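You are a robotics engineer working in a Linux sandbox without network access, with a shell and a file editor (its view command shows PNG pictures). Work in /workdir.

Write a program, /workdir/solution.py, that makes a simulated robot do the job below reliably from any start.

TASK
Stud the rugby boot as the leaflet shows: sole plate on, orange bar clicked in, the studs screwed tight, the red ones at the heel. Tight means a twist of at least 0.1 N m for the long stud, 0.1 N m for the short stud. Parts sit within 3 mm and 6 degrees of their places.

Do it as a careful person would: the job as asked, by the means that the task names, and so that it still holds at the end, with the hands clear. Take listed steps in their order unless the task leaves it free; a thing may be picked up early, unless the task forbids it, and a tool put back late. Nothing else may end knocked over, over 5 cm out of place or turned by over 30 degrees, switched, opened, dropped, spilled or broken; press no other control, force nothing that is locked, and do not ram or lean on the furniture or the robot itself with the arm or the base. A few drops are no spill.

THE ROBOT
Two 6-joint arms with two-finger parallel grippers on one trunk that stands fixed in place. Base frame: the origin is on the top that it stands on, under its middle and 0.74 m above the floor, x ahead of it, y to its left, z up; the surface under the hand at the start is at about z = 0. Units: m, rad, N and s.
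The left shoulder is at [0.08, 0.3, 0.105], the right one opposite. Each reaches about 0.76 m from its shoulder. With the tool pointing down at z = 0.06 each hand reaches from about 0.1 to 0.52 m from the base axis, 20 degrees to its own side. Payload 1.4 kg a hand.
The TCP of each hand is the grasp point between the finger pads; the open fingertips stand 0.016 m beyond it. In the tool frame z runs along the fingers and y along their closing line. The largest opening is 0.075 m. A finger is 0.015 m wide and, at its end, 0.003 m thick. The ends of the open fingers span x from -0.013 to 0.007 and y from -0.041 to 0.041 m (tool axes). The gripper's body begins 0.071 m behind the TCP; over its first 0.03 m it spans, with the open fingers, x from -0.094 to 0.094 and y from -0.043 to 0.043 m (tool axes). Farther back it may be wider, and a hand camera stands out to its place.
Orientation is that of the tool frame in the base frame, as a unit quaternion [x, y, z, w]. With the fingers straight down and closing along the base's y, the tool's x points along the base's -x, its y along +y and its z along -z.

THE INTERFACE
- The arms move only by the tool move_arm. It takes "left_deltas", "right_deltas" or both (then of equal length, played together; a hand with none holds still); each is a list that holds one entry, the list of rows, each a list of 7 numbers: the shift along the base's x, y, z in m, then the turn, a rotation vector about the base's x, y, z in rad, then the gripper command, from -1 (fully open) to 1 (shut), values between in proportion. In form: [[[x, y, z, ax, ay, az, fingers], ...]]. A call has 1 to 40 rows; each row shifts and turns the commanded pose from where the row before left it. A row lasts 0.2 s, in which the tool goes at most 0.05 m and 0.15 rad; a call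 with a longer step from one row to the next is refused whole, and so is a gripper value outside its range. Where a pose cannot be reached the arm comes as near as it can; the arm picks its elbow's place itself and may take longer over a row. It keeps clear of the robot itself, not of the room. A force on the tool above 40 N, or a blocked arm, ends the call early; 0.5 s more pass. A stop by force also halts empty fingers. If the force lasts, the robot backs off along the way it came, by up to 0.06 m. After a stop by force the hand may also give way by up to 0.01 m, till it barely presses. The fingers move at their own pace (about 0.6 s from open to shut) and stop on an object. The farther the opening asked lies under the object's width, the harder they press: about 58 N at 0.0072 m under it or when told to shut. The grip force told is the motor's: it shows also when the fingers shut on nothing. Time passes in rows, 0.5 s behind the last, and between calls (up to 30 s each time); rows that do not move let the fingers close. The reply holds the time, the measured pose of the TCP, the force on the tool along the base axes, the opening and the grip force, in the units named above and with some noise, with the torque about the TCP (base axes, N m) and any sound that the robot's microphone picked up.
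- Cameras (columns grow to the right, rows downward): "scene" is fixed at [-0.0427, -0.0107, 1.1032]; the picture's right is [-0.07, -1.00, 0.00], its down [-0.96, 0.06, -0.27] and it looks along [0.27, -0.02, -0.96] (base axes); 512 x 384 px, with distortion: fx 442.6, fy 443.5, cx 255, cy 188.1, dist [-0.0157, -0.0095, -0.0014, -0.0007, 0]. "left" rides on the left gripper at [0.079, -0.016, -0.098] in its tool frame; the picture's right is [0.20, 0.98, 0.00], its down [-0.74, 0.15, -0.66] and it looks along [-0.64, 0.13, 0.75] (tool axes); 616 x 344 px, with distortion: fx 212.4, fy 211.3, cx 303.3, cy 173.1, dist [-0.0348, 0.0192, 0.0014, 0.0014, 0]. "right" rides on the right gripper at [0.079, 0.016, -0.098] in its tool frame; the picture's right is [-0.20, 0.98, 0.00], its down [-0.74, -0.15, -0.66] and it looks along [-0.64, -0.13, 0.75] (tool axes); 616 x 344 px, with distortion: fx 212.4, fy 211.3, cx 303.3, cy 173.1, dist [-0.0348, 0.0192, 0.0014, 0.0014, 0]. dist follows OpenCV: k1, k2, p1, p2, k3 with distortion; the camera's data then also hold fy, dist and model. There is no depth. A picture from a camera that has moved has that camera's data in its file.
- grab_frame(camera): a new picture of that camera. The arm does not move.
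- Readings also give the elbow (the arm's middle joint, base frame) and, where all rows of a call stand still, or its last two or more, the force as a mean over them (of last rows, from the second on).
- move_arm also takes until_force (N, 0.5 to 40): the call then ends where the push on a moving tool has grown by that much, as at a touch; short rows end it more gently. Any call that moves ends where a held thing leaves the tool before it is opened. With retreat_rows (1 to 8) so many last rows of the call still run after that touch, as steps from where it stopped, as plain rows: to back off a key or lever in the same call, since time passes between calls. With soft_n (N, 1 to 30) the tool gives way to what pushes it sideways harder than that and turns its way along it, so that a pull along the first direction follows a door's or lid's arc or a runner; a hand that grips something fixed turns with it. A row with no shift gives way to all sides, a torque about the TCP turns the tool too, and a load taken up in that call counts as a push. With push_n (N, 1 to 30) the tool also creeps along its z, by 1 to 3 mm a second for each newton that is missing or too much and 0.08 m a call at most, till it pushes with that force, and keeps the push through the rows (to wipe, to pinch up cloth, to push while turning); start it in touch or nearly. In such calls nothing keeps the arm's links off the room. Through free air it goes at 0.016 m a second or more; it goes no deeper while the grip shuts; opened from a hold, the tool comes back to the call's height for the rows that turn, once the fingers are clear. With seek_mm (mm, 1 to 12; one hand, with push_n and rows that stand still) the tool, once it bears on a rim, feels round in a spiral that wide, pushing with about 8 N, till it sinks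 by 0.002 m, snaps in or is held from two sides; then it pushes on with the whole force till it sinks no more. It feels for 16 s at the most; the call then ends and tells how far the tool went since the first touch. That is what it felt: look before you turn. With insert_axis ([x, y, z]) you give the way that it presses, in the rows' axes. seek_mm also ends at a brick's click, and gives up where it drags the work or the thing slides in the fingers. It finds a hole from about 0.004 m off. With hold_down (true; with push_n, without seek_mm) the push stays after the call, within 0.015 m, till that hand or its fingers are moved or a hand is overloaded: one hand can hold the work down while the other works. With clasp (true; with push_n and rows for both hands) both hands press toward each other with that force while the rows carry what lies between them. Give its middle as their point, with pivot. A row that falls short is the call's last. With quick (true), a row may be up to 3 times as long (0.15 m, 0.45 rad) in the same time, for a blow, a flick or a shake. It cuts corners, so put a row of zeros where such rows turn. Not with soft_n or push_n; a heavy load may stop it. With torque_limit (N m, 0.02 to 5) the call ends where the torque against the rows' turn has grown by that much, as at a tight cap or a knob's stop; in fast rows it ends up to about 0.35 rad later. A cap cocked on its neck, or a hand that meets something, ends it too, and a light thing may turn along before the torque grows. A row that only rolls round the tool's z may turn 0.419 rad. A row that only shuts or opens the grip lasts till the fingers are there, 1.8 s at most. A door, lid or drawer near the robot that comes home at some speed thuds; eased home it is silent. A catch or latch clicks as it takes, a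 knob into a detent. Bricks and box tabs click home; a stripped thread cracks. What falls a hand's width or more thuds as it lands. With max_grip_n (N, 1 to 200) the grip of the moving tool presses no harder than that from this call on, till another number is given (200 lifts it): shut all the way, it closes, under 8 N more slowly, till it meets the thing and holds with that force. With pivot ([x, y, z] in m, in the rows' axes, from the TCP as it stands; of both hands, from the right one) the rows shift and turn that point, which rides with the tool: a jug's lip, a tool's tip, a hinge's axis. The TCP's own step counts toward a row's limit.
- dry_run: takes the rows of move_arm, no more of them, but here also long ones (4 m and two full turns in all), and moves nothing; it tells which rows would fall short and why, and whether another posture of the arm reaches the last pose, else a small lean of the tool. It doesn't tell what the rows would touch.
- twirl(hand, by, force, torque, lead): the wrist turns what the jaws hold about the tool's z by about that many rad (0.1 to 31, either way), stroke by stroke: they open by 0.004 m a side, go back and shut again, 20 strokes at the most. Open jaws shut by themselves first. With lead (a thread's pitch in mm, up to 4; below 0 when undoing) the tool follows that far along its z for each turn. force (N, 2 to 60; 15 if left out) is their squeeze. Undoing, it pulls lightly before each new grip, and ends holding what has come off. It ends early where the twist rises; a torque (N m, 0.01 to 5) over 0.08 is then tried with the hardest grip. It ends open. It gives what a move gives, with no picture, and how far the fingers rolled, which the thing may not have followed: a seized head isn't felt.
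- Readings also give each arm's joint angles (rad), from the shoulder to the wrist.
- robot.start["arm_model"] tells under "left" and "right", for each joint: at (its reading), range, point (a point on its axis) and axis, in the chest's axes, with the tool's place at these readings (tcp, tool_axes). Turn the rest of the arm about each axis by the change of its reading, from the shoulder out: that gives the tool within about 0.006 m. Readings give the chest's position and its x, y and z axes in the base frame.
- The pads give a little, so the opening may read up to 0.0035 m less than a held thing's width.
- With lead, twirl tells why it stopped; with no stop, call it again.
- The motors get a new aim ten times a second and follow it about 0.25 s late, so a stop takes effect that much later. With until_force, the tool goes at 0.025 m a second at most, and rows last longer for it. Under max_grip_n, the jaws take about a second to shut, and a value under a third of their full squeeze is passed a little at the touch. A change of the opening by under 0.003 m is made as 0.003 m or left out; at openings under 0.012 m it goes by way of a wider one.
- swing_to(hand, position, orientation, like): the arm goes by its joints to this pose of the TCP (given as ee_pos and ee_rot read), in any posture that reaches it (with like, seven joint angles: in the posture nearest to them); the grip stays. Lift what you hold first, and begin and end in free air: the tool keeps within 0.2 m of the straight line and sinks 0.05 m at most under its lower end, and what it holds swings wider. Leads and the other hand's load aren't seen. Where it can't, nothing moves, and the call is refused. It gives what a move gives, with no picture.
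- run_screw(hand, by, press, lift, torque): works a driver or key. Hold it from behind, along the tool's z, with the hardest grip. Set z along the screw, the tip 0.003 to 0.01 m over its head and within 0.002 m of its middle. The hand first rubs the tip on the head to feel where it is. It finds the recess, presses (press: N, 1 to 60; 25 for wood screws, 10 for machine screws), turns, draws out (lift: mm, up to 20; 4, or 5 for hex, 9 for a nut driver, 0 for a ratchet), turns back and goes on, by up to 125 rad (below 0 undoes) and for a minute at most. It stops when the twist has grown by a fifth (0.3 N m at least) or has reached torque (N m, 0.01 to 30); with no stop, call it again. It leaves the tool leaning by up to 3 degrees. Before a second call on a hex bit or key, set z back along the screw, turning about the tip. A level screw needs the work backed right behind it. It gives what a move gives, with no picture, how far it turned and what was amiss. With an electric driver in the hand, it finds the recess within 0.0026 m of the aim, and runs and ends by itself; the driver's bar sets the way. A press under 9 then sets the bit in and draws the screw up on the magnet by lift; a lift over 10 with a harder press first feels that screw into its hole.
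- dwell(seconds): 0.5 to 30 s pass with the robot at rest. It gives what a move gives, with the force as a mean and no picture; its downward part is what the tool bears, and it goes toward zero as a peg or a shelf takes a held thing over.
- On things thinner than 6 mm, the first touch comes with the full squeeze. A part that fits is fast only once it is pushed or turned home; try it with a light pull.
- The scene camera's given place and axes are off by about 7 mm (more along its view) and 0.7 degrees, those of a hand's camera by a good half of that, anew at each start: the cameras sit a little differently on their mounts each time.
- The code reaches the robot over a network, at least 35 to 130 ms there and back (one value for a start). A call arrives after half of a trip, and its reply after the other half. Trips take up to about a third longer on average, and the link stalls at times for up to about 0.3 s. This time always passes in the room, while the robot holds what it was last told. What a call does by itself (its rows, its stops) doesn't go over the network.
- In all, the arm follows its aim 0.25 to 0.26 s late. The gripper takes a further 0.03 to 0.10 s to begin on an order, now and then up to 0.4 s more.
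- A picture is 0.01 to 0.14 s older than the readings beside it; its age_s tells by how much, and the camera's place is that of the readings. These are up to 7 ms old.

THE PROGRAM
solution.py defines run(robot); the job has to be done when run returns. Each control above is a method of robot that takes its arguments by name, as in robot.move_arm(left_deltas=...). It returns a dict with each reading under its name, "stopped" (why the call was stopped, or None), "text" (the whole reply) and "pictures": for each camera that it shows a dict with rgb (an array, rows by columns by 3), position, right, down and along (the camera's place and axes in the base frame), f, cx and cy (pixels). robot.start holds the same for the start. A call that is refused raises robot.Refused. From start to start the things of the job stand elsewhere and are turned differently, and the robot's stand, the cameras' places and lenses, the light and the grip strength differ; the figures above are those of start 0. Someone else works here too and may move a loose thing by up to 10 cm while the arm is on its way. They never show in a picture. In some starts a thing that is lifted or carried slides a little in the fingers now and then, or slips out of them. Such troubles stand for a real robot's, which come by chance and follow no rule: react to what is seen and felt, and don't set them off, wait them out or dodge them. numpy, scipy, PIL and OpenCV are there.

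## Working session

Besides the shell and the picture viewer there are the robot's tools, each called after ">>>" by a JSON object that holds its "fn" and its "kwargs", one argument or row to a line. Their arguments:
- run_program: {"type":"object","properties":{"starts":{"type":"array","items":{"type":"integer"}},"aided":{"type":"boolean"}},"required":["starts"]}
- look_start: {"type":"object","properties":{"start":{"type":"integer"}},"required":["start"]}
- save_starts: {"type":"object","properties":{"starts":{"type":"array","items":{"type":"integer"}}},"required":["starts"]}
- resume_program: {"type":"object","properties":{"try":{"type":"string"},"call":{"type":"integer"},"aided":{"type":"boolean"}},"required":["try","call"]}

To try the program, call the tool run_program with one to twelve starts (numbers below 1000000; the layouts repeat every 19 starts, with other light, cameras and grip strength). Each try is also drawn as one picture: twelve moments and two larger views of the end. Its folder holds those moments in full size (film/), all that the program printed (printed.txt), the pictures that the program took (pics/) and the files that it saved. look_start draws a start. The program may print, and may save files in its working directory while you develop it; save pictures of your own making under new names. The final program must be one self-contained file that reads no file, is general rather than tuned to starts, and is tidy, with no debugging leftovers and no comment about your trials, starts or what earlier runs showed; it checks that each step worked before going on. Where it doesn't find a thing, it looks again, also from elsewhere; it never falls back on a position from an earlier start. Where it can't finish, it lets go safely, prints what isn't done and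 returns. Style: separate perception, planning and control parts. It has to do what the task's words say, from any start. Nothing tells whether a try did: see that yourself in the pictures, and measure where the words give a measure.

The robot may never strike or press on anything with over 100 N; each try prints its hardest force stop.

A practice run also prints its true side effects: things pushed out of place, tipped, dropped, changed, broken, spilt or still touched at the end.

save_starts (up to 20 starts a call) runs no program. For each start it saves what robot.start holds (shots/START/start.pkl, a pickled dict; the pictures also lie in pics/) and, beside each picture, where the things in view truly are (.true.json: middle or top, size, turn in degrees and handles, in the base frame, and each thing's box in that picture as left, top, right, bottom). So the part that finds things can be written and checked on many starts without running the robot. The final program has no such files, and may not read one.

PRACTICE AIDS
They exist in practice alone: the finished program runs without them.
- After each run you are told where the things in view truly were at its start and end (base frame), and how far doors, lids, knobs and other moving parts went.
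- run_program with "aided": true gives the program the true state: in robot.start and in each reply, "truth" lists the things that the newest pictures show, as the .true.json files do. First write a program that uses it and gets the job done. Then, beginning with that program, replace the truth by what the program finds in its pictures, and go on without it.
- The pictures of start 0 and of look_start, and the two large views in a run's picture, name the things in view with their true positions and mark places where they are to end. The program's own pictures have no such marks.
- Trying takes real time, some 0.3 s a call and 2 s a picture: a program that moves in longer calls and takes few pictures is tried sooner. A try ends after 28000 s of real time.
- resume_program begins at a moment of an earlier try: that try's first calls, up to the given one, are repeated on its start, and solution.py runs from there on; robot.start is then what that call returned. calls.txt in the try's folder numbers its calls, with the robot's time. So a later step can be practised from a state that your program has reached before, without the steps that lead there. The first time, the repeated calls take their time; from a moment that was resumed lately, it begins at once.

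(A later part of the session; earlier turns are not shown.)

```bash
cd /workdir; cat parts.txt; cat mk; wc -l dev/p*.py dev/dbg.py dev/y4.py solution.py; cat dev/y4.py; cat dev/dbg.py
```

```text
dev/p0_geom.py dev/p1_plan.py dev/p2_calib.py dev/p3_vision.py dev/p4_parts.py dev/p4b_spots.py dev/p5_map.py dev/p7_scene.py dev/p9_grips.py dev/p6_arm.py dev/p8_job.py
#!/bin/bash
cd /workdir; cat $(cat parts.txt) dev/dbg.py "$@" > solution.py; python -c "import solution"
   170 dev/p0_geom.py
   185 dev/p1_plan.py
    62 dev/p2_calib.py
   297 dev/p3_vision.py
    88 dev/p4_parts.py
   122 dev/p4b_spots.py
    75 dev/p5_map.py
   233 dev/p6_arm.py
   259 dev/p7_scene.py
   436 dev/p8_job.py
   243 dev/p9_grips.py
    42 dev/dbg.py
     7 dev/y4.py
  2219 solution.py
  4438 total
def work(robot):
    job=Job(robot); robot.tag='survey'; job.survey()
    if job.attempt(job.fit_plate,2): return
    job.attempt(job.fit_bar,3)
    for k in range(6):
        job.attempt(lambda: job.fit_stud('long' if k<2 else 'short',k,strokes=3),2)
        pickle.dump(LOG,open('log.pkl','wb'))

import pickle,time,traceback
np.set_printoptions(precision=4, suppress=True, linewidth=170)
LOG=[]; TRUTH={}
_look=Arm.look; _read=Arm.read; _play=Arm.play
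class Spy:
    def __init__(s,r): s.r=r; s.start=r.start; s.Refused=r.Refused; s.truth=[]; s.clock=0; s.tag=''
    def __getattr__(s,n):
        def f(**k):
            r=getattr(s.r,n)(**k); s.last=r; s.clock=r.get('clock',s.clock)
            if r.get('truth'): s.truth=r['truth']
            if n=='grab_frame':
                s.pic=r['pictures'][k['camera']]
                if k['camera']=='scene':
                    p=dict(s.pic); p['rgb']=cv2.imencode('.png',p['rgb'])[1]; LOG.append(('view',dict(hand=None,pic=p,truth=s.truth,clock=s.clock,tag=s.tag)))
            return r
        return f
def look(arm):
    v=_look(arm); p=dict(arm.robot.pic); p['rgb']=cv2.imencode('.png',p['rgb'])[1]
    LOG.append(('view',dict(hand=arm.hand,pic=p,q=arm.q,lag=arm.lag,opening=arm.opening,truth=arm.robot.truth,clock=arm.robot.clock,tag=arm.robot.tag,values=arm.calibration.values))); return v
def play(arm,aims,*a,**k):
    q0=arm.q; x=None
    try: r=_play(arm,aims,*a,**k)
    except Trouble as e: x=e; r=str(e)
    LOG.append(('play',dict(hand=arm.hand,q0=q0,aims=np.array(aims),aim=arm.aim,q=arm.q,stopped=r,k=k,text=' '.join(l for l in arm.robot.last['text'].split('\n') if 'heard' in l or 'reach' in l or 'stopped' in l),clock=arm.robot.clock,tag=arm.robot.tag,friction=arm.friction.copy(),offset=arm.offset.copy(),tool=arm.tool,opening=arm.opening,force=arm.robot.last[arm.hand+'_wrist_force'],torque=arm.robot.last[arm.hand+'_wrist_torque'],truth=arm.robot.truth)))
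    if x: raise x
    return r
Arm.look=look; Arm.play=play
def brief(x):
    if isinstance(x,Part): return dict(kind=x.kind,T=x.T,ground=x.ground,score=x.score,middle=x.middle)
    if isinstance(x,Move): return dict(hand=x.arm.hand,take=x.take,leave=x.leave,merit=x.merit,final=x.final,opening=x.opening)
    return x
def note(tag,*a): SPY.tag=tag; LOG.append(('note',dict(tag=tag,a=[brief(x) for x in a],clock=SPY.clock,truth=SPY.truth,tools={x.hand:x.tool for x in JOB[0].arms},things={k:t.T for k,t in JOB[0].scene.things.items()})))
JOB=[]; _init=Job.__init__
def init(s,r): _init(s,r); JOB.append(s)
Job.__init__=init
def run(robot):
    global SPY
    SPY=robot=Spy(robot); LOG.append(('start',{**robot.start,'pictures':{k:{**p,'rgb':None} for k,p in robot.start['pictures'].items()}}))
    try: work(robot)
    except Exception: t=traceback.format_exc().split('\n'); print(t[-2],'|',[l.split(', in ')[-1]+':'+l.split(',')[1][6:] for l in t if l.startswith('  File')][2:])
    finally: pickle.dump(LOG,open('log.pkl','wb'))
```

```bash
cd /workdir; cat dev/p0_geom.py dev/p1_plan.py
```

```text
import contextlib
import copy
import itertools
from dataclasses import dataclass

import cv2
import numpy as np
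from scipy.spatial import ConvexHull
from scipy.spatial.transform import Rotation

# ======================================================================================
# Geometry
# ======================================================================================

X, Y, Z = np.eye(3)
HANDS = ("left", "right")


def rot(vector):
    return Rotation.from_rotvec(vector).as_matrix()


def rotvec(matrix):
    return Rotation.from_matrix(matrix).as_rotvec()


def pose(position=(0, 0, 0), rotation=np.eye(3)):
    T = np.eye(4)
    T[:3, :3], T[:3, 3] = rotation, position
    return T


def twist(vector):
    """The pose made of a shift (first three numbers) and a rotation vector (last three)."""
    return pose(vector[:3], rot(vector[3:6]))


def untwist(T):
    return np.concatenate([T[..., :3, 3], rotvec(T[..., :3, :3])], axis=-1)


def flat_pose(x, y, yaw, z=0.0):
    return pose((x, y, z), rot(yaw * Z))


def inv(T):
    return np.linalg.inv(T)


def apply(T, points):
    return np.asarray(points, float) @ T[:3, :3].T + T[:3, 3]


def shifted(T, shift):
    return pose(T[:3, 3] + shift, T[:3, :3])


def turned(T, vector, centre):
    R = rot(vector)
    return pose(centre + R @ (T[:3, 3] - centre), R @ T[:3, :3])


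def heading(vector):
    return float(np.arctan2(vector[1], vector[0]))


def direction(angle):
    return np.array([np.cos(angle), np.sin(angle), 0.0])


def wrap(angle, period=2 * np.pi):
    return (angle + period / 2) % period - period / 2


def norm(vector):
    return np.linalg.norm(vector, axis=-1)


def tool_axes(yaw, lean=0.0):
    """Tool pointing down with its camera facing `yaw`; a positive lean lowers the camera."""
    return rot(yaw * Z) @ rot(-lean * Y) @ np.diag([-1.0, 1.0, -1.0])


def spin(axis, angles):
    """Rotation matrices about one base axis (0, 1 or 2) for an array of angles."""
    i, j = (axis + 1) % 3, (axis + 2) % 3
    R = np.zeros(np.shape(angles) + (3, 3))
    R[..., axis, axis] = 1
    R[..., i, i] = R[..., j, j] = np.cos(angles)
    R[..., j, i] = np.sin(angles)
    R[..., i, j] = -np.sin(angles)
    return R


class Chain:
    """One arm as its motors see it. Joint vectors are yaw, three pitches, wrist swing, roll."""

    JOINTS = [0, 1, 3, 4, 5, 6]
    TOOL_DOWN = np.diag([-1.0, 1.0, -1.0])

    def __init__(self, model, chest):
        at = np.array(model["at"])[self.JOINTS]
        point = np.array(model["point"])[self.JOINTS] + chest
        axis = np.array(model["axis"])[self.JOINTS]
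        side = np.sign(axis[0, 2])
        self.sign = np.array([side, 1, 1, 1, -side, -side])
        self.zero = np.array([0, 0, 0, 0, np.pi / 2, 0])
        ends = (np.array(model["range"])[self.JOINTS].T - self.zero) * self.sign
        self.low, self.high = ends.min(0), ends.max(0)
        self.base = np.array([point[0, 0], point[0, 1], point[1, 2]])
        wrist = point[4] + axis[4] * np.dot(point[5] - point[4], axis[4])
        self.shoulder = norm(point[1, :2] - point[0, :2])
        self.upper, self.fore, self.neck = norm(np.diff([*point[1:4], wrist], axis=0))
        self.crank = np.arccos((point[3, 2] - point[2, 2]) / self.fore) - at[1] - at[2]
        self.tcp = np.array(model["tool_axes"]) @ (np.array(model["tcp"]) + chest - wrist) * [1, 0, 1]

    def frames(self, q):
        """Joint points (shoulder, elbow, neck, wrist), the neck's axes and the tool's pose."""
        q = np.asarray(q, float)
        yaw = spin(2, q[..., 0])
        out, pitch = yaw[..., 0], np.cumsum(q[..., 1:4], axis=-1) + [0, self.crank, 0]
        points = [self.base + self.shoulder * out]
        for k, length in enumerate((self.upper, self.fore, self.neck)):
            angle = pitch[..., k, None]
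            points.append(points[-1] + length * (np.sin(angle) * out + np.cos(angle) * Z))
        neck = yaw @ spin(1, pitch[..., 2] - np.pi)
        T = np.zeros(q.shape[:-1] + (4, 4))
        T[..., :3, :3] = neck @ spin(0, q[..., 4]) @ spin(2, q[..., 5]) @ self.TOOL_DOWN
        T[..., :3, 3] = points[-1] + T[..., :3, :3] @ self.tcp
        T[..., 3, 3] = 1
        return np.stack(points, axis=-2), neck, T

    def forward(self, q):
        return self.frames(q)[2]

    def inverse(self, T):
        """Elbow-up joints for tool poses; NaN where the arm is too short."""
        T = np.asarray(T, float)
        wrist = T[..., :3, 3] - T[..., :3, :3] @ self.tcp - self.base
        yaw = np.arctan2(wrist[..., 1], wrist[..., 0])
        R = spin(2, -yaw) @ T[..., :3, :3] @ self.TOOL_DOWN
        swing = -np.arcsin(np.clip(R[..., 1, 2], -1, 1))
        pitch = np.arctan2(R[..., 0, 2], R[..., 2, 2]) + np.pi
        roll = np.arctan2(R[..., 1, 0], R[..., 1, 1])
        r = np.hypot(wrist[..., 0], wrist[..., 1]) - self.shoulder - self.neck * np.sin(pitch)
        h = wrist[..., 2] - self.neck * np.cos(pitch)
        with np.errstate(invalid="ignore"):
            bend = np.arccos((r * r + h * h - self.upper ** 2 - self.fore ** 2) / (2 * self.upper * self.fore))
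        lift = np.arctan2(r, h) - np.arctan2(self.fore * np.sin(bend), self.upper + self.fore * np.cos(bend))
        elbow = bend - self.crank
        return np.stack([yaw, lift, elbow, pitch - lift - elbow, swing, roll], axis=-1)

    def slack(self, q):
        """How far (rad) joint vectors stay from the joints' ends and from the stretched elbow."""
        q = np.asarray(q, float)
        room = np.minimum(np.minimum(q - self.low, self.high - q).min(-1), q[..., 2] + self.crank - 0.15)
        return np.nan_to_num(room, nan=-1.0)

    def axes(self, q):
        """Each joint's axis and a point on it, with the tool's pose."""
        points, neck, T = self.frames(q)
        across = neck[..., 1]
        axis = np.stack([np.broadcast_to(Z, across.shape), across, across, across, neck[..., 0], -T[..., :3, 2]], -2)
        foot = np.broadcast_to(self.base, across.shape)[..., None, :]
        return axis, np.concatenate([foot, points, points[..., 3:, :]], axis=-2), T

    def jacobian(self, q):
        axis, point, T = self.axes(q)
        return np.vstack([np.cross(axis, T[:3, 3] - point).T, axis.T])

# ======================================================================================
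# Planning: room model and paths
# ======================================================================================

FULL_OPENING = 0.075
PINCH = np.array([-0.001, 0, 0.009])      # where the fingertips hold a small thing
TIP_CORNERS = np.array([(0.005, 0, 0.0168), (-0.0073, 0, 0.0118)])
TIP_HEEL = np.array([-0.012, 0, 0.013])     # what meets the table first when the tool leans back
# Balls (x, y, z, radius) in the tool frame; a finger's y counts from its pad.
FINGER_BALLS = np.array([
    (0.004, 0.0015, 0.014, 0.002), (-0.005, 0.0015, 0.0105, 0.002), (0.003, 0.002, 0.003, 0.004),
    (-0.011, 0.002, 0.003, 0.004), (-0.020, 0.003, -0.005, 0.005), (0.002, 0.004, -0.010, 0.006),
    (-0.031, 0.004, -0.016, 0.006), (-0.001, 0.007, -0.025, 0.008), (-0.044, 0.006, -0.029, 0.008),
    (-0.003, 0.010, -0.045, 0.012), (-0.064, 0.009, -0.046, 0.010), (-0.092, 0.011, -0.062, 0.012),
    (-0.020, 0.008, -0.032, 0.011), (-0.035, 0.011, -0.052, 0.014)])
BODY_BALLS = np.array(
    [(x, y, -0.073, 0.016) for x in (-0.088, -0.06, -0.03, -0.004) for y in (-0.034, 0, 0.034)]
    + [(-0.044, 0, z, 0.035) for z in (-0.105, -0.14, -0.175)] + [(-0.09, 0, -0.098, 0.02)])


class Box:
    def __init__(self, T, low, high):
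        low, high = np.array(low, float), np.array(high, float)
        self.T, self.half = T @ pose((low + high) / 2), (high - low) / 2

    def distance(self, points):
        d = np.abs((points - self.T[:3, 3]) @ self.T[:3, :3]) - self.half
        return norm(np.maximum(d, 0)) + np.minimum(d.max(-1), 0)


class Balls:
    def __init__(self, centres, radii):
        self.centres, self.radii = np.reshape(centres, (-1, 3)), np.asarray(radii, float)

    def distance(self, points):
        flat = points.reshape(-1, 3)
        square = (flat ** 2).sum(1)[:, None] - 2 * flat @ self.centres.T + (self.centres ** 2).sum(1)
        return (np.sqrt(np.maximum(square, 0)) - self.radii).min(1).reshape(points.shape[:-1])


class Shape:
    """The arm as a set of balls, with its fingers at some opening and with what it carries."""

    def __init__(self, calibration, opening, load=()):
        self.calibration, self.chain, lens = calibration, calibration.chain, calibration.lens()[:3, 3]
        finger = FINGER_BALLS + (0, opening / 2, 0, 0)
        camera = [(lens[0] + 0.008, 1.1 * lens[1], lens[2] - 0.012, 0.018),
                  (0.05, 0.7 * lens[1], -0.117, 0.012), (0.02, 0.4 * lens[1], -0.12, 0.012)]
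        self.tool = np.vstack([finger, finger * (1, -1, 1, 1), camera, BODY_BALLS, np.reshape(load, (-1, 4))])
        self.radii = np.r_[self.tool[:, 3], [0.04] * 3, [0.04] * 6, [0.045] * 5]
        self.margins = np.r_[0.001 + 0.06 * norm(self.tool[:, :3] - PINCH), [0.015] * 14]
        self.hand = len(self.tool) + 3

    def balls(self, q):
        points, neck, T = self.chain.frames(q + self.calibration.bend(q, 0, self.calibration.values))
        shoulder, elbow, knuckle, wrist = (points[:, k, None] for k in range(4))
        tool = self.tool[:, :3] @ T[:, :3, :3].transpose(0, 2, 1) + T[:, None, :3, 3]
        motor = wrist + np.array([0.035, 0.07])[:, None] * neck[:, None, :, 0]
        up = np.cross(knuckle - elbow, neck[:, None, :, 1]) / self.chain.fore
        share = np.linspace(0, 1, 6)[:, None]
        fore = elbow + share * (knuckle - elbow) + 0.055 * np.minimum(4 * share, 1 - share) * up
        upper = shoulder + share[1:] * (elbow - shoulder)
        return apply(twist(self.calibration.values[4]), np.concatenate([tool, motor, knuckle, fore, upper], axis=1))

    def gaps(self, q, obstacles):
        """For each joint vector, each ball's gap to the table, the obstacles and the arm's own shoulder."""
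        q = np.atleast_2d(q)
        balls = self.balls(q)
        gap = np.min([balls[..., 2]] + [obstacle.distance(balls) for obstacle in obstacles], axis=0)
        hand, foot = balls[:, :self.hand], self.chain.base * (1, 1, 0)
        elbow = self.chain.frames(q)[0][:, 1, None]
        for a, b, radius in ((foot, self.chain.base, 0.066), (self.chain.base, elbow, 0.055)):
            share = np.clip(((hand - a) * (b - a)).sum(-1) / ((b - a) ** 2).sum(-1), 0, 1)
            gap[:, :self.hand] = np.minimum(gap[:, :self.hand], norm(hand - a - share[..., None] * (b - a)) - radius)
        return gap - self.radii

    def clearance(self, q, obstacles):
        return self.gaps(q, obstacles).min(1)

    def ease(self, tools, obstacles, rises=(0, 0.04)):
        """How freely the arm takes these poses and those above them: not at all at 0, with room to spare at 1."""
        q = np.array([self.calibration.motors(pose(rise * Z) @ tools) for rise in rises])
        ease = np.minimum(self.chain.slack(q).min(0) / 0.1, 1.5)
        for level in q:
            hopeful = np.flatnonzero(ease > 0)
            for first in range(0, len(hopeful), 200):
                some = hopeful[first:first + 200]
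                ease[some] = np.minimum(ease[some], (self.gaps(level[some], obstacles) / self.margins).min(1))
        return ease


JOINT_WEIGHT = np.array([0.4, 0.4, 0.35, 0.25, 0.17, 0.1])      # tool travel (m) for one rad


def joint_line(a, b, step=0.012):
    count = max(1, int(np.ceil(norm((b - a) * JOINT_WEIGHT) / step)))
    return a + (b - a) * np.arange(1, count + 1)[:, None] / count


def find_path(shape, start, goal, obstacles, margin=0.02):
    """Corner points of a free joint path (RRT-Connect, then shortened), or None."""
    chain, rng = shape.chain, np.random.default_rng(0)
    ends = np.array([start, goal])
    room = shape.clearance(ends, obstacles) - 0.002

    def free(a, b):
        line = joint_line(a, b)
        needed = (room + 0.25 * norm((line[:, None] - ends) * JOINT_WEIGHT)).min(1)
        ok = shape.clearance(line, obstacles) >= np.minimum(needed, margin)
        return len(line) if ok.all() else int(np.argmin(ok)), line

    def joined(a, b):
        count, line = free(a, b)
        return count == len(line)

    def grow(tree, target):
        near = int(np.argmin(norm((np.array([q for q, _ in tree]) - target) * JOINT_WEIGHT)))
        count, line = free(tree[near][0], target)
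        if count:
            tree.append((line[count - 1] if count == len(line) else line[(count - 1) * 2 // 3], near))
        return count > 0, count == len(line)

    def branch(tree):
        nodes, k = [], len(tree) - 1
        while k is not None:
            nodes.append(tree[k][0])
            k = tree[k][1]
        return nodes

    if joined(start, goal):
        return [goal]
    trees = [[(start, None)], [(goal, None)]]
    for attempt in range(1200):
        spread = np.array([0.2, 0.4, 0.4, 0.4, 0.3, 0.3]) * min(0.5 + attempt / 100, 2)
        sample = start + rng.random() * (goal - start) + rng.normal(size=6) * spread - [0, 0.15, 0.15, 0, 0, 0]
        sample = np.clip(sample, np.maximum(chain.low + 0.04, [-9, -0.9, 0.45, -9, -1.2, -9]),
                         np.minimum(chain.high - 0.04, [9, 9, 9, 9, 1.2, 9]))
        first, second = trees[attempt % 2], trees[1 - attempt % 2]
        if grow(first, sample)[0] and grow(second, first[-1][0])[1]:
            path = branch(trees[0])[::-1] + branch(trees[1])[1:]
            break
    else:
        return None
    for _ in range(40):
        if len(path) < 3:
            break
        i, j = np.sort(rng.choice(len(path) - 1, 2, replace=False))
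        a, b = (path[k] + rng.random() * (path[k + 1] - path[k]) for k in (i, j))
        if joined(a, b):
            path = path[:i + 1] + [a, b] + path[j + 1:]
    corners, k = [], 0
    while k < len(path) - 1:
        k = next((j for j in range(len(path) - 1, k + 1, -1) if joined(path[k], path[j])), k + 1)
        corners.append(path[k])
    return corners


def paced(chain, corners, step):
    """Points along a joint path, a row apart; they come closer at its ends and corners."""
    path = []
    for a, b in zip(corners, corners[1:]):
        T = chain.forward(a + (b - a) * np.linspace(0, 1, 9)[:, None])
        moves = untwist(inv(T[:-1]) @ T[1:])
        rows = 8 * max(norm(moves[:, :3]).max(), norm(moves[:, 3:]).max() * min(0.27, step / 0.1)) / step
        pace = np.r_[0.5, np.ones(max(int(np.ceil(rows - 1.25)), 0)), 0.5, 0.25]
        path += list(a + (b - a) * (np.cumsum(pace) / pace.sum())[:, None])


def at(point, rotation, spot=PINCH):
    """The tool's pose with this rotation that brings `spot` (tool frame) to a point."""
    return pose(np.asarray(point) - rotation @ spot, rotation)


def pinching(point, rotation):
    """The tool's pose with the fingertips reaching down to a point and their pinch straight above it."""
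    T = at(point, rotation)
    return shifted(T, (point[2] - apply(T, TIP_CORNERS)[:, 2].min()) * Z)


def between(A, B, step, spot=PINCH):
    """Tool poses from A to B that take `spot` along a straight line."""
    a, b, turn = apply(A, spot), apply(B, spot), rotvec(B[:3, :3] @ A[:3, :3].T)
    count = int(max(1, np.ceil(norm(b - a) / step), np.ceil(norm(turn) / min(6 * step, 0.13))))
    return np.array([at(a + (b - a) * s, rot(turn * s) @ A[:3, :3], spot) for s in np.arange(1, count + 1) / count])
```

```bash
cd /workdir; cat dev/p2_calib.py dev/p3_vision.py
```

```text
class Calibration:
    """Where an arm's tool and camera truly are, given its motors' readings.

    The rows of `values` are the joints' offsets, their sag for each N m, their backlash, the twist of
    the camera on its mount and the twist of the arm's foot.
    """

    SPREAD = 0.001 * np.array([[7, 5, 5, 30, 25, 50], [0.01, 0.3, 0.4, 3, 5, 0.3], [0.7] * 6,
                               [3, 2.5, 4.5, 4.5, 4.5, 7], [7, 3, 2, 3.5, 4.5, 3]])
    USUAL = 0.001 * np.array([[0, 5, 3, 0, 0, 0], [0, 0.55, 0.7, 6, 23, 0], [-3.3, -0.8, 0, -0.5, -0.3, -0.7],
                              [0] * 6, [4.5, 0, -1.5, 0, -16, 0]])
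    MASSES = np.array([1.4, 1.0, 0.45, 0.4, 0.6])

    def __init__(self, chain, mount):
        self.chain, self.mount, self.values = chain, mount, self.USUAL.copy()

    def weight(self, q):
        """The torque that the arm's own weight puts on each joint."""
        axis, point, T = self.chain.axes(q)
        hand = T[..., :3, 3] + T[..., :3, :3] @ (-0.044, 0, -0.09)
        centres = np.stack([point[..., 1:3, :].mean(-2), point[..., 2:4, :].mean(-2),
                            point[..., 4, :] + 0.04 * axis[..., 4, :], point[..., 4, :], hand], axis=-2)
        borne = np.triu(np.ones((6, 6)))[:, 1:] * self.MASSES
        lever = borne @ centres - borne.sum(1)[:, None] * point
        return (np.cross(lever, -9.81 * Z) * axis).sum(-1)

    def bend(self, q, lag, values):
        return values[0] + values[1] * self.weight(q) + values[2] * lag

    def tool(self, q, lag, values=None):
        values = self.values if values is None else values
        return twist(values[4]) @ self.chain.forward(q + self.bend(q, lag, values))

    def lens(self, values=None):
        """The camera's pose in the tool frame."""
        return self.mount @ twist((self.values if values is None else values)[3])

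    def camera(self, q, lag, values=None):
        return self.tool(q, lag, values) @ self.lens(values)

    def motors(self, T, lag=0.0):
        """The readings at which the tool truly has these poses."""
        true = self.chain.inverse(inv(twist(self.values[4])) @ T)
        return true - self.bend(true - self.bend(true, lag, self.values), lag, self.values)


class FixedCamera:
    """Where the scene camera truly is; `values` is its twist from the place that is told."""

    SPREAD = np.array([[0.005, 0.005, 0.012, 0.01, 0.01, 0.01]])
    USUAL = np.zeros((1, 6))

    def __init__(self, picture):
        axes = np.array([picture["right"], picture["down"], picture["along"]]).T
        self.told, self.values = pose(picture["position"], rot(rotvec(axes))), self.USUAL.copy()

    def lens(self, values=None):
        return self.told @ twist((self.values if values is None else values)[0])

    def camera(self, q, lag, values=None):
        return self.lens(values)

# ======================================================================================
# Perception: pictures, edge models and their fit
# ======================================================================================

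MM = 0.001
# Corners (mm) of one finger, with y from its pad, and of the gripper's body.
FINGER_HULL = MM * np.array([(5, 0, 16.8), (-7.3, 0, 11.8), (7, 2.5, 15.5), (10, 20, -50), (11, 0, -60),
                             (11, 21, -70), (-52, 0, -46), (-52, 0, -70)])
BODY_HULL = MM * np.array([(x, y, z) for x, z in ((12, -63), (-40, -60), (12, -95)) for y in (-58, 58)])


WORK_AREA = ((-0.1, 0.9), (-0.7, 0.7))


class View:
    """A hand camera's picture and the arm's state. Poses named M are those of things in the camera's frame."""

    def __init__(self, picture, calibration=None, q=None, lag=None, opening=None):
        self.calibration, self.q, self.lag, self.opening = calibration, q, lag, opening
        self.rgb = cv2.GaussianBlur(np.asarray(picture["rgb"], np.float32), (0, 0), 0.6)
        self.focal = np.array([picture["f"], picture.get("fy", picture["f"])])
        self.centre = np.array([picture["cx"], picture["cy"]])
        self.dist = np.array(picture.get("dist", [0] * 5), float)
        self.open = self.bare().open

    def bare(self):
        """The same view with nothing marked as unseen."""
        view = copy.copy(self)
        view.open = np.pad(np.ones_like(self.rgb[2:-2, 2:-2, 0]), 2)
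        return view

    def project(self, points):
        depth = np.maximum(points[..., 2], 1e-3)
        x, y = np.clip(points[..., 0] / depth, -3, 3), np.clip(points[..., 1] / depth, -3, 3)
        k1, k2, p1, p2, k3 = self.dist
        r2 = np.minimum(x * x + y * y, 3.5)
        gain = 1 + r2 * (k1 + r2 * (k2 + r2 * k3))
        bent = np.stack([x * gain + 2 * p1 * x * y + p2 * (r2 + 2 * x * x),
                         y * gain + 2 * p2 * x * y + p1 * (r2 + 2 * y * y)], axis=-1)
        return np.where(points[..., 2:] > 0.005, bent * self.focal + self.centre, -999.0)

    @property
    def camera(self):
        return self.calibration.camera(self.q, self.lag)

    def pixels(self, points):
        """Where points of the base frame lie in the picture."""
        return self.project(apply(inv(self.camera), points))

    def rays(self, pixels):
        K = np.array([[self.focal[0], 0, self.centre[0]], [0, self.focal[1], self.centre[1]], [0, 0, 1]])
        flat = cv2.undistortPoints(np.reshape(pixels, (-1, 1, 2)).astype(float), K, self.dist)[:, 0]
        return np.c_[flat, np.ones(len(flat))]

    def sample(self, image, pixels):
        grid = np.asarray(pixels, np.float32).reshape(len(pixels), -1, 2)
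        values = cv2.remap(image, grid, None, cv2.INTER_LINEAR)
        return values.reshape(pixels.shape[:-1] + image.shape[2:])

    def sees(self, pixels):
        return self.sample(self.open, pixels) > 0.99

    def silhouette(self, corners, grow=0):
        """The picture's pixels that a convex body with these corners (camera frame) covers."""
        mask = np.zeros(self.open.shape, np.uint8)
        corners = corners[corners[:, 2] > 0.01]
        if len(corners) >= 3:
            share = np.linspace(0, 1, 5)[:, None, None, None]
            points = (share * corners[:, None] + (1 - share) * corners).reshape(-1, 3)
            cv2.fillConvexPoly(mask, cv2.convexHull(np.round(self.project(points)).astype(np.int32)), 1)
        return cv2.dilate(mask, np.ones((2 * grow + 1,) * 2, np.uint8)) > 0

    def without(self, bodies, grow=1):
        """The same view with what these convex bodies hide marked as unseen."""
        view = copy.copy(self)
        view.open = self.open.copy()
        for corners in bodies:
            view.open[self.silhouette(corners, grow)] = 0
        return view

    def hide_balls(self, centres, radii):
        rows, columns = self.open.shape
        coarse = np.stack(np.meshgrid(np.arange(1.5, columns, 4), np.arange(1.5, rows, 4)), axis=-1)
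        rays, centres = self.rays(coarse), apply(inv(self.camera), centres)
        along = rays @ centres.T / norm(rays)[:, None]
        free = ((along < 0) | (norm(centres) ** 2 - along ** 2 > np.square(radii))).all(1).reshape(coarse.shape[:2])
        self.open *= cv2.resize(free.astype(np.float32), (columns, rows), interpolation=cv2.INTER_NEAREST)

    def past_hand(self, grow=2):
        finger = FINGER_HULL + (0, self.opening / 2, 0)
        to_lens = inv(self.calibration.lens())
        return self.without([apply(to_lens, body) for body in (finger, finger * (1, -1, 1), BODY_HULL)], grow)


class Edges:
    """Points on edges, the stretch of edge that each stands for, and the colour by which its left outshines its right."""

    def __init__(self, points, along, colour):
        self.points, self.along, self.colour = points, along, np.broadcast_to(colour, points.shape)

    def __add__(self, other):
        return Edges(*(np.vstack(pair) for pair in zip(self.parts(), other.parts())))

    def __getitem__(self, which):
        return Edges(*(part[which] for part in self.parts()))

    def parts(self):
        return self.points, self.along, self.colour

    def moved(self, T):
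        return Edges(apply(T, self.points), self.along @ T[:3, :3].T, self.colour)

    def seen_from(self, eye):
        return self


def line_edges(corners, spacing, colour=(0, 0, 0), closed=False):
    corners = np.array(corners, float)
    if corners.shape[1] == 2:
        corners = np.c_[corners, np.zeros(len(corners))]
    points, along = [], []
    for a, b in list(zip(corners, np.roll(corners, -1, axis=0)))[:None if closed else -1]:
        count = max(1, round(norm(b - a) / spacing))
        points += [a + (b - a) * (k + 0.5) / count for k in range(count)]
        along += [(b - a) / count] * count
    return Edges(np.array(points), np.array(along), colour)


def hole_edges(centres, radius, colour, count=10):
    out = np.array([direction(angle) for angle in np.arange(count) * 2 * np.pi / count])
    points = np.array(centres)[:, None] + radius * out
    return Edges(points.reshape(-1, 3), np.tile(np.cross(out, Z), (len(centres), 1)) * 2 * np.pi * radius / count, colour)


class Slab:
    """A flat thing: its outline, which shows at its lower side where its wall is in sight, and its marks."""

    def __init__(self, outline, thickness, marks):
        self.outline, self.thickness, self.marks = outline, thickness, marks

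    def seen_from(self, eye):
        points, along, colour = self.outline.parts()
        walled = (np.cross(along, Z) * (eye - points)).sum(1) > 0
        outline = Edges(points - self.thickness * walled[:, None] * Z, along, colour)
        return outline if self.marks is None else outline + self.marks


class Solid:
    """A small thing made of convex pieces. Creases show wherever they face the eye, soft edges only in outline."""

    def __init__(self, pieces, spacing):
        self.corners, self.planes, edges, faces = np.vstack(pieces), [], [], []
        for corners in pieces:
            hull = ConvexHull(corners)
            self.planes.append(np.unique(hull.equations.round(6), axis=0))
            for face, neighbours in enumerate(hull.neighbors):
                for k, other in enumerate(neighbours):
                    sides = hull.equations[[face, other]]
                    if other > face and sides[0, :3] @ sides[1, :3] < 0.9999:
                        edges.append(line_edges(corners[np.delete(hull.simplices[face], k)], spacing))
                        faces += [sides] * len(edges[-1].points)
        self.edges, self.faces = sum(edges[1:], edges[0]), np.array(faces)
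        self.crease = (self.faces[:, 0, :3] * self.faces[:, 1, :3]).sum(1) < 0.7

    def seen_from(self, eye):
        sight = eye - self.edges.points
        facing = np.einsum("nfk,nk->nf", self.faces[..., :3], sight / norm(sight)[:, None])
        outline = facing.prod(1) < 0
        shown = np.flatnonzero(np.where(self.crease, facing.max(1) > 0.1, outline))
        for planes in self.planes:
            height = self.edges.points[shown] @ planes[:, :3].T + planes[:, 3] + 0.0001
            rise = sight[shown] @ planes[:, :3].T + 1e-12
            enter, leave = np.where(rise < 0, -height / rise, 0).max(1), np.where(rise > 0, -height / rise, 1).min(1)
            shown = shown[enter > leave]
        return self.edges[shown]


class Placed:
    """A model that is given another frame."""

    def __init__(self, model, T):
        self.model, self.T = model, T

    def seen_from(self, eye):
        return self.model.seen_from(apply(inv(self.T), eye)).moved(self.T)


def edge_pixels(view, edges, M):
    """Where edges lie in the picture, the unit vectors across them toward their right, and their lengths."""
    points = apply(M, edges.points)
    pixels = view.project(points)
    step = 100 * (view.project(points + 0.01 * edges.along @ M[:3, :3].T) - pixels)
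    return pixels, step[:, ::-1] * (-1, 1) / (norm(step)[:, None] + 1e-12), norm(step)


def match_edges(view, edges, M, reach, faint=2.0):
    """For each edge point in sight, the shift (px) across the edge to the likeliest step in the picture."""
    pixels, across, _ = edge_pixels(view, edges, M)
    offsets = np.arange(-reach - 1, reach + 1.01, 0.5)
    ladder = pixels[:, None] + offsets[:, None] * across[:, None]
    profile, seen = view.sample(view.rgb, ladder), view.sees(ladder)
    slope = profile[:, :-2] - profile[:, 2:]
    strength = norm(slope) * (np.einsum("nmc,nc->nm", slope, edges.colour) >= 0)
    before, peak, after = strength[:, :-2], strength[:, 1:-1], strength[:, 2:]
    offsets = offsets[2:-2]
    merit = np.sqrt(peak) * np.exp(-0.5 * (offsets / (0.8 * reach)) ** 2)
    merit *= (peak >= before) & (peak > after) & (peak > faint) & seen[:, :-4] & seen[:, 4:]
    best = np.arange(len(pixels)), merit.argmax(1)
    bend = np.minimum(before[best] - 2 * peak[best] + after[best], -1e-6)
    shift = offsets[best[1]] + 0.25 * (before[best] - after[best]) / bend
    return pixels, across, shift, np.where(merit[best] > 0, peak[best], 0), seen[:, len(offsets) // 2 + 2]


@dataclass
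class Fit:
    """A thing's pose in a camera's frame, the covariance of its twist, and how much of it matched."""
    M: np.ndarray
    cover: np.ndarray
    matched: int
    seen: int

    @property
    def share(self):
        return self.matched / max(self.seen, 1)


def track(view, model, M, spread, reaches=(6, 3, 2, 1.5), noise=0.5):
    """Fit a model's edges to the picture, from a pose M whose twist is known within `spread`."""
    start, prior = M, np.diag(1 / np.square(spread))
    for reach in reaches:
        edges = model.seen_from(inv(M)[:3, 3])
        pixels, across, shift, strength, seen = match_edges(view, edges, M, reach)
        aim = pixels + shift[:, None] * across
        for _ in range(3):
            points = apply(M, edges.points)
            depth = np.maximum(points[:, 2:], 0.005)
            gain = across * view.focal / depth
            gain = np.c_[gain, -(gain * points[:, :2]).sum(1, keepdims=True) / depth] @ M[:3, :3]
            J = np.c_[gain, np.cross(edges.points, gain)]
            miss = ((aim - view.project(points)) * across).sum(1)
            weight = strength / (strength + 4) / (1 + (miss / (0.4 * reach)) ** 2) ** 2 / noise ** 2
            cover = np.linalg.inv(J.T @ (weight[:, None] * J) + prior)
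            M = M @ twist(cover @ (J.T @ (weight * miss) - prior @ untwist(inv(start) @ M)))
    matched = int(((strength > 0) & (abs(miss) < 0.7)).sum())
    return Fit(M, cover, matched, int(seen.sum()))


def grain(view):
    """For each pixel, the doubled direction of its gradient, as long as the gradient is clear, and a toll."""
    gx, gy = (cv2.Sobel(np.log(view.rgb + 8), cv2.CV_32F, *order, scale=1 / 8) for order in ((1, 0), (0, 1)))
    xx, xy, yy = (gx * gx).sum(2), (gx * gy).sum(2), (gy * gy).sum(2)
    steep = np.sqrt(xx + yy + 1e-9)
    steep *= steep + 0.15
    return np.dstack([(xx - yy) / steep, 2 * xy / steep, np.full_like(xy, -0.1)]) * view.open[..., None]


def scan(views, model, poses, shifts):
    """How many mm of a model's edges show in all of a camera's pictures, for each pose M and each shift in pixels."""
    view, grains, scores = views[0], [grain(view) for view in views], []
    for M in poses:
        pixels, across, length = edge_pixels(view, model.seen_from(inv(M)[:3, 3]), M)
        wanted = np.c_[across[:, 0] ** 2 - across[:, 1] ** 2, 2 * across.prod(1), np.ones(len(across))]
        shown = [np.einsum("spk,pk->sp", view.sample(image, shifts[:, None] + pixels), wanted) for image in grains]
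        scores.append(np.min(shown, axis=0) @ length * M[2, 3] / view.focal[0] / MM)
    return np.array(scores)


def search(views, kind, count):
    """The likeliest poses of a thing that stands on the table, from the contrast across its outline."""
    edges, cell = kind.model.outline, kind.cell
    edges = edges[np.linspace(0, len(edges.points) - 1, 44).astype(int)]
    left = 0.9 * cell * np.cross(Z, edges.along) / norm(edges.along)[:, None]
    pairs = apply(kind.rest, np.stack([edges.points + left, edges.points - left], axis=1))
    heights, level = np.unique(pairs[..., 2].round(2 if np.ptp(pairs[..., 2]) > 0.01 else 3), return_inverse=True)
    rim = int(norm(pairs[..., :2]).max() / cell) + 2
    xs, ys = (np.arange(low - rim * cell, high + rim * cell, cell) for low, high in WORK_AREA)
    yaws = np.arange(0, 2 * np.pi, np.radians(5))
    score = np.zeros((len(yaws), len(xs) - 2 * rim, len(ys) - 2 * rim), np.float32)
    for view in views:
        shade = np.log(np.maximum(view.rgb @ edges.colour[0].astype(np.float32), 0) + 10) / 0.3
        shade[view.open == 0] = np.nan
        maps = []
        for height in heights:
            pixels = view.pixels(np.stack(np.meshgrid(xs, ys, [height], indexing="ij"), axis=-1)[:, :, 0])
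            maps.append(np.where(view.sees(pixels), view.sample(shade, pixels), np.float32(np.nan)))
        for sheet, yaw in zip(score, yaws):
            corners = rim + np.round((pairs @ rot(yaw * Z).T)[..., :2] / cell).astype(int)
            for levels, pair in zip(level.reshape(-1, 2), corners):
                bright, dark = (maps[k][i:i + len(sheet), j:j + sheet.shape[1]] for k, (i, j) in zip(levels, pair))
                sheet += cv2.patchNaNs(np.clip(bright - dark, -1, 1), 0)
    found = []
    for _ in range(count):
        k, i, j = np.unravel_index(score.argmax(), score.shape)
        found.append(flat_pose(xs[i + rim], ys[j + rim], yaws[k]) @ kind.rest)
        score[abs(wrap(yaws - yaws[k])) < 0.5, max(i - 5, 0):i + 6, max(j - 5, 0):j + 6] = -np.inf
    return found
```

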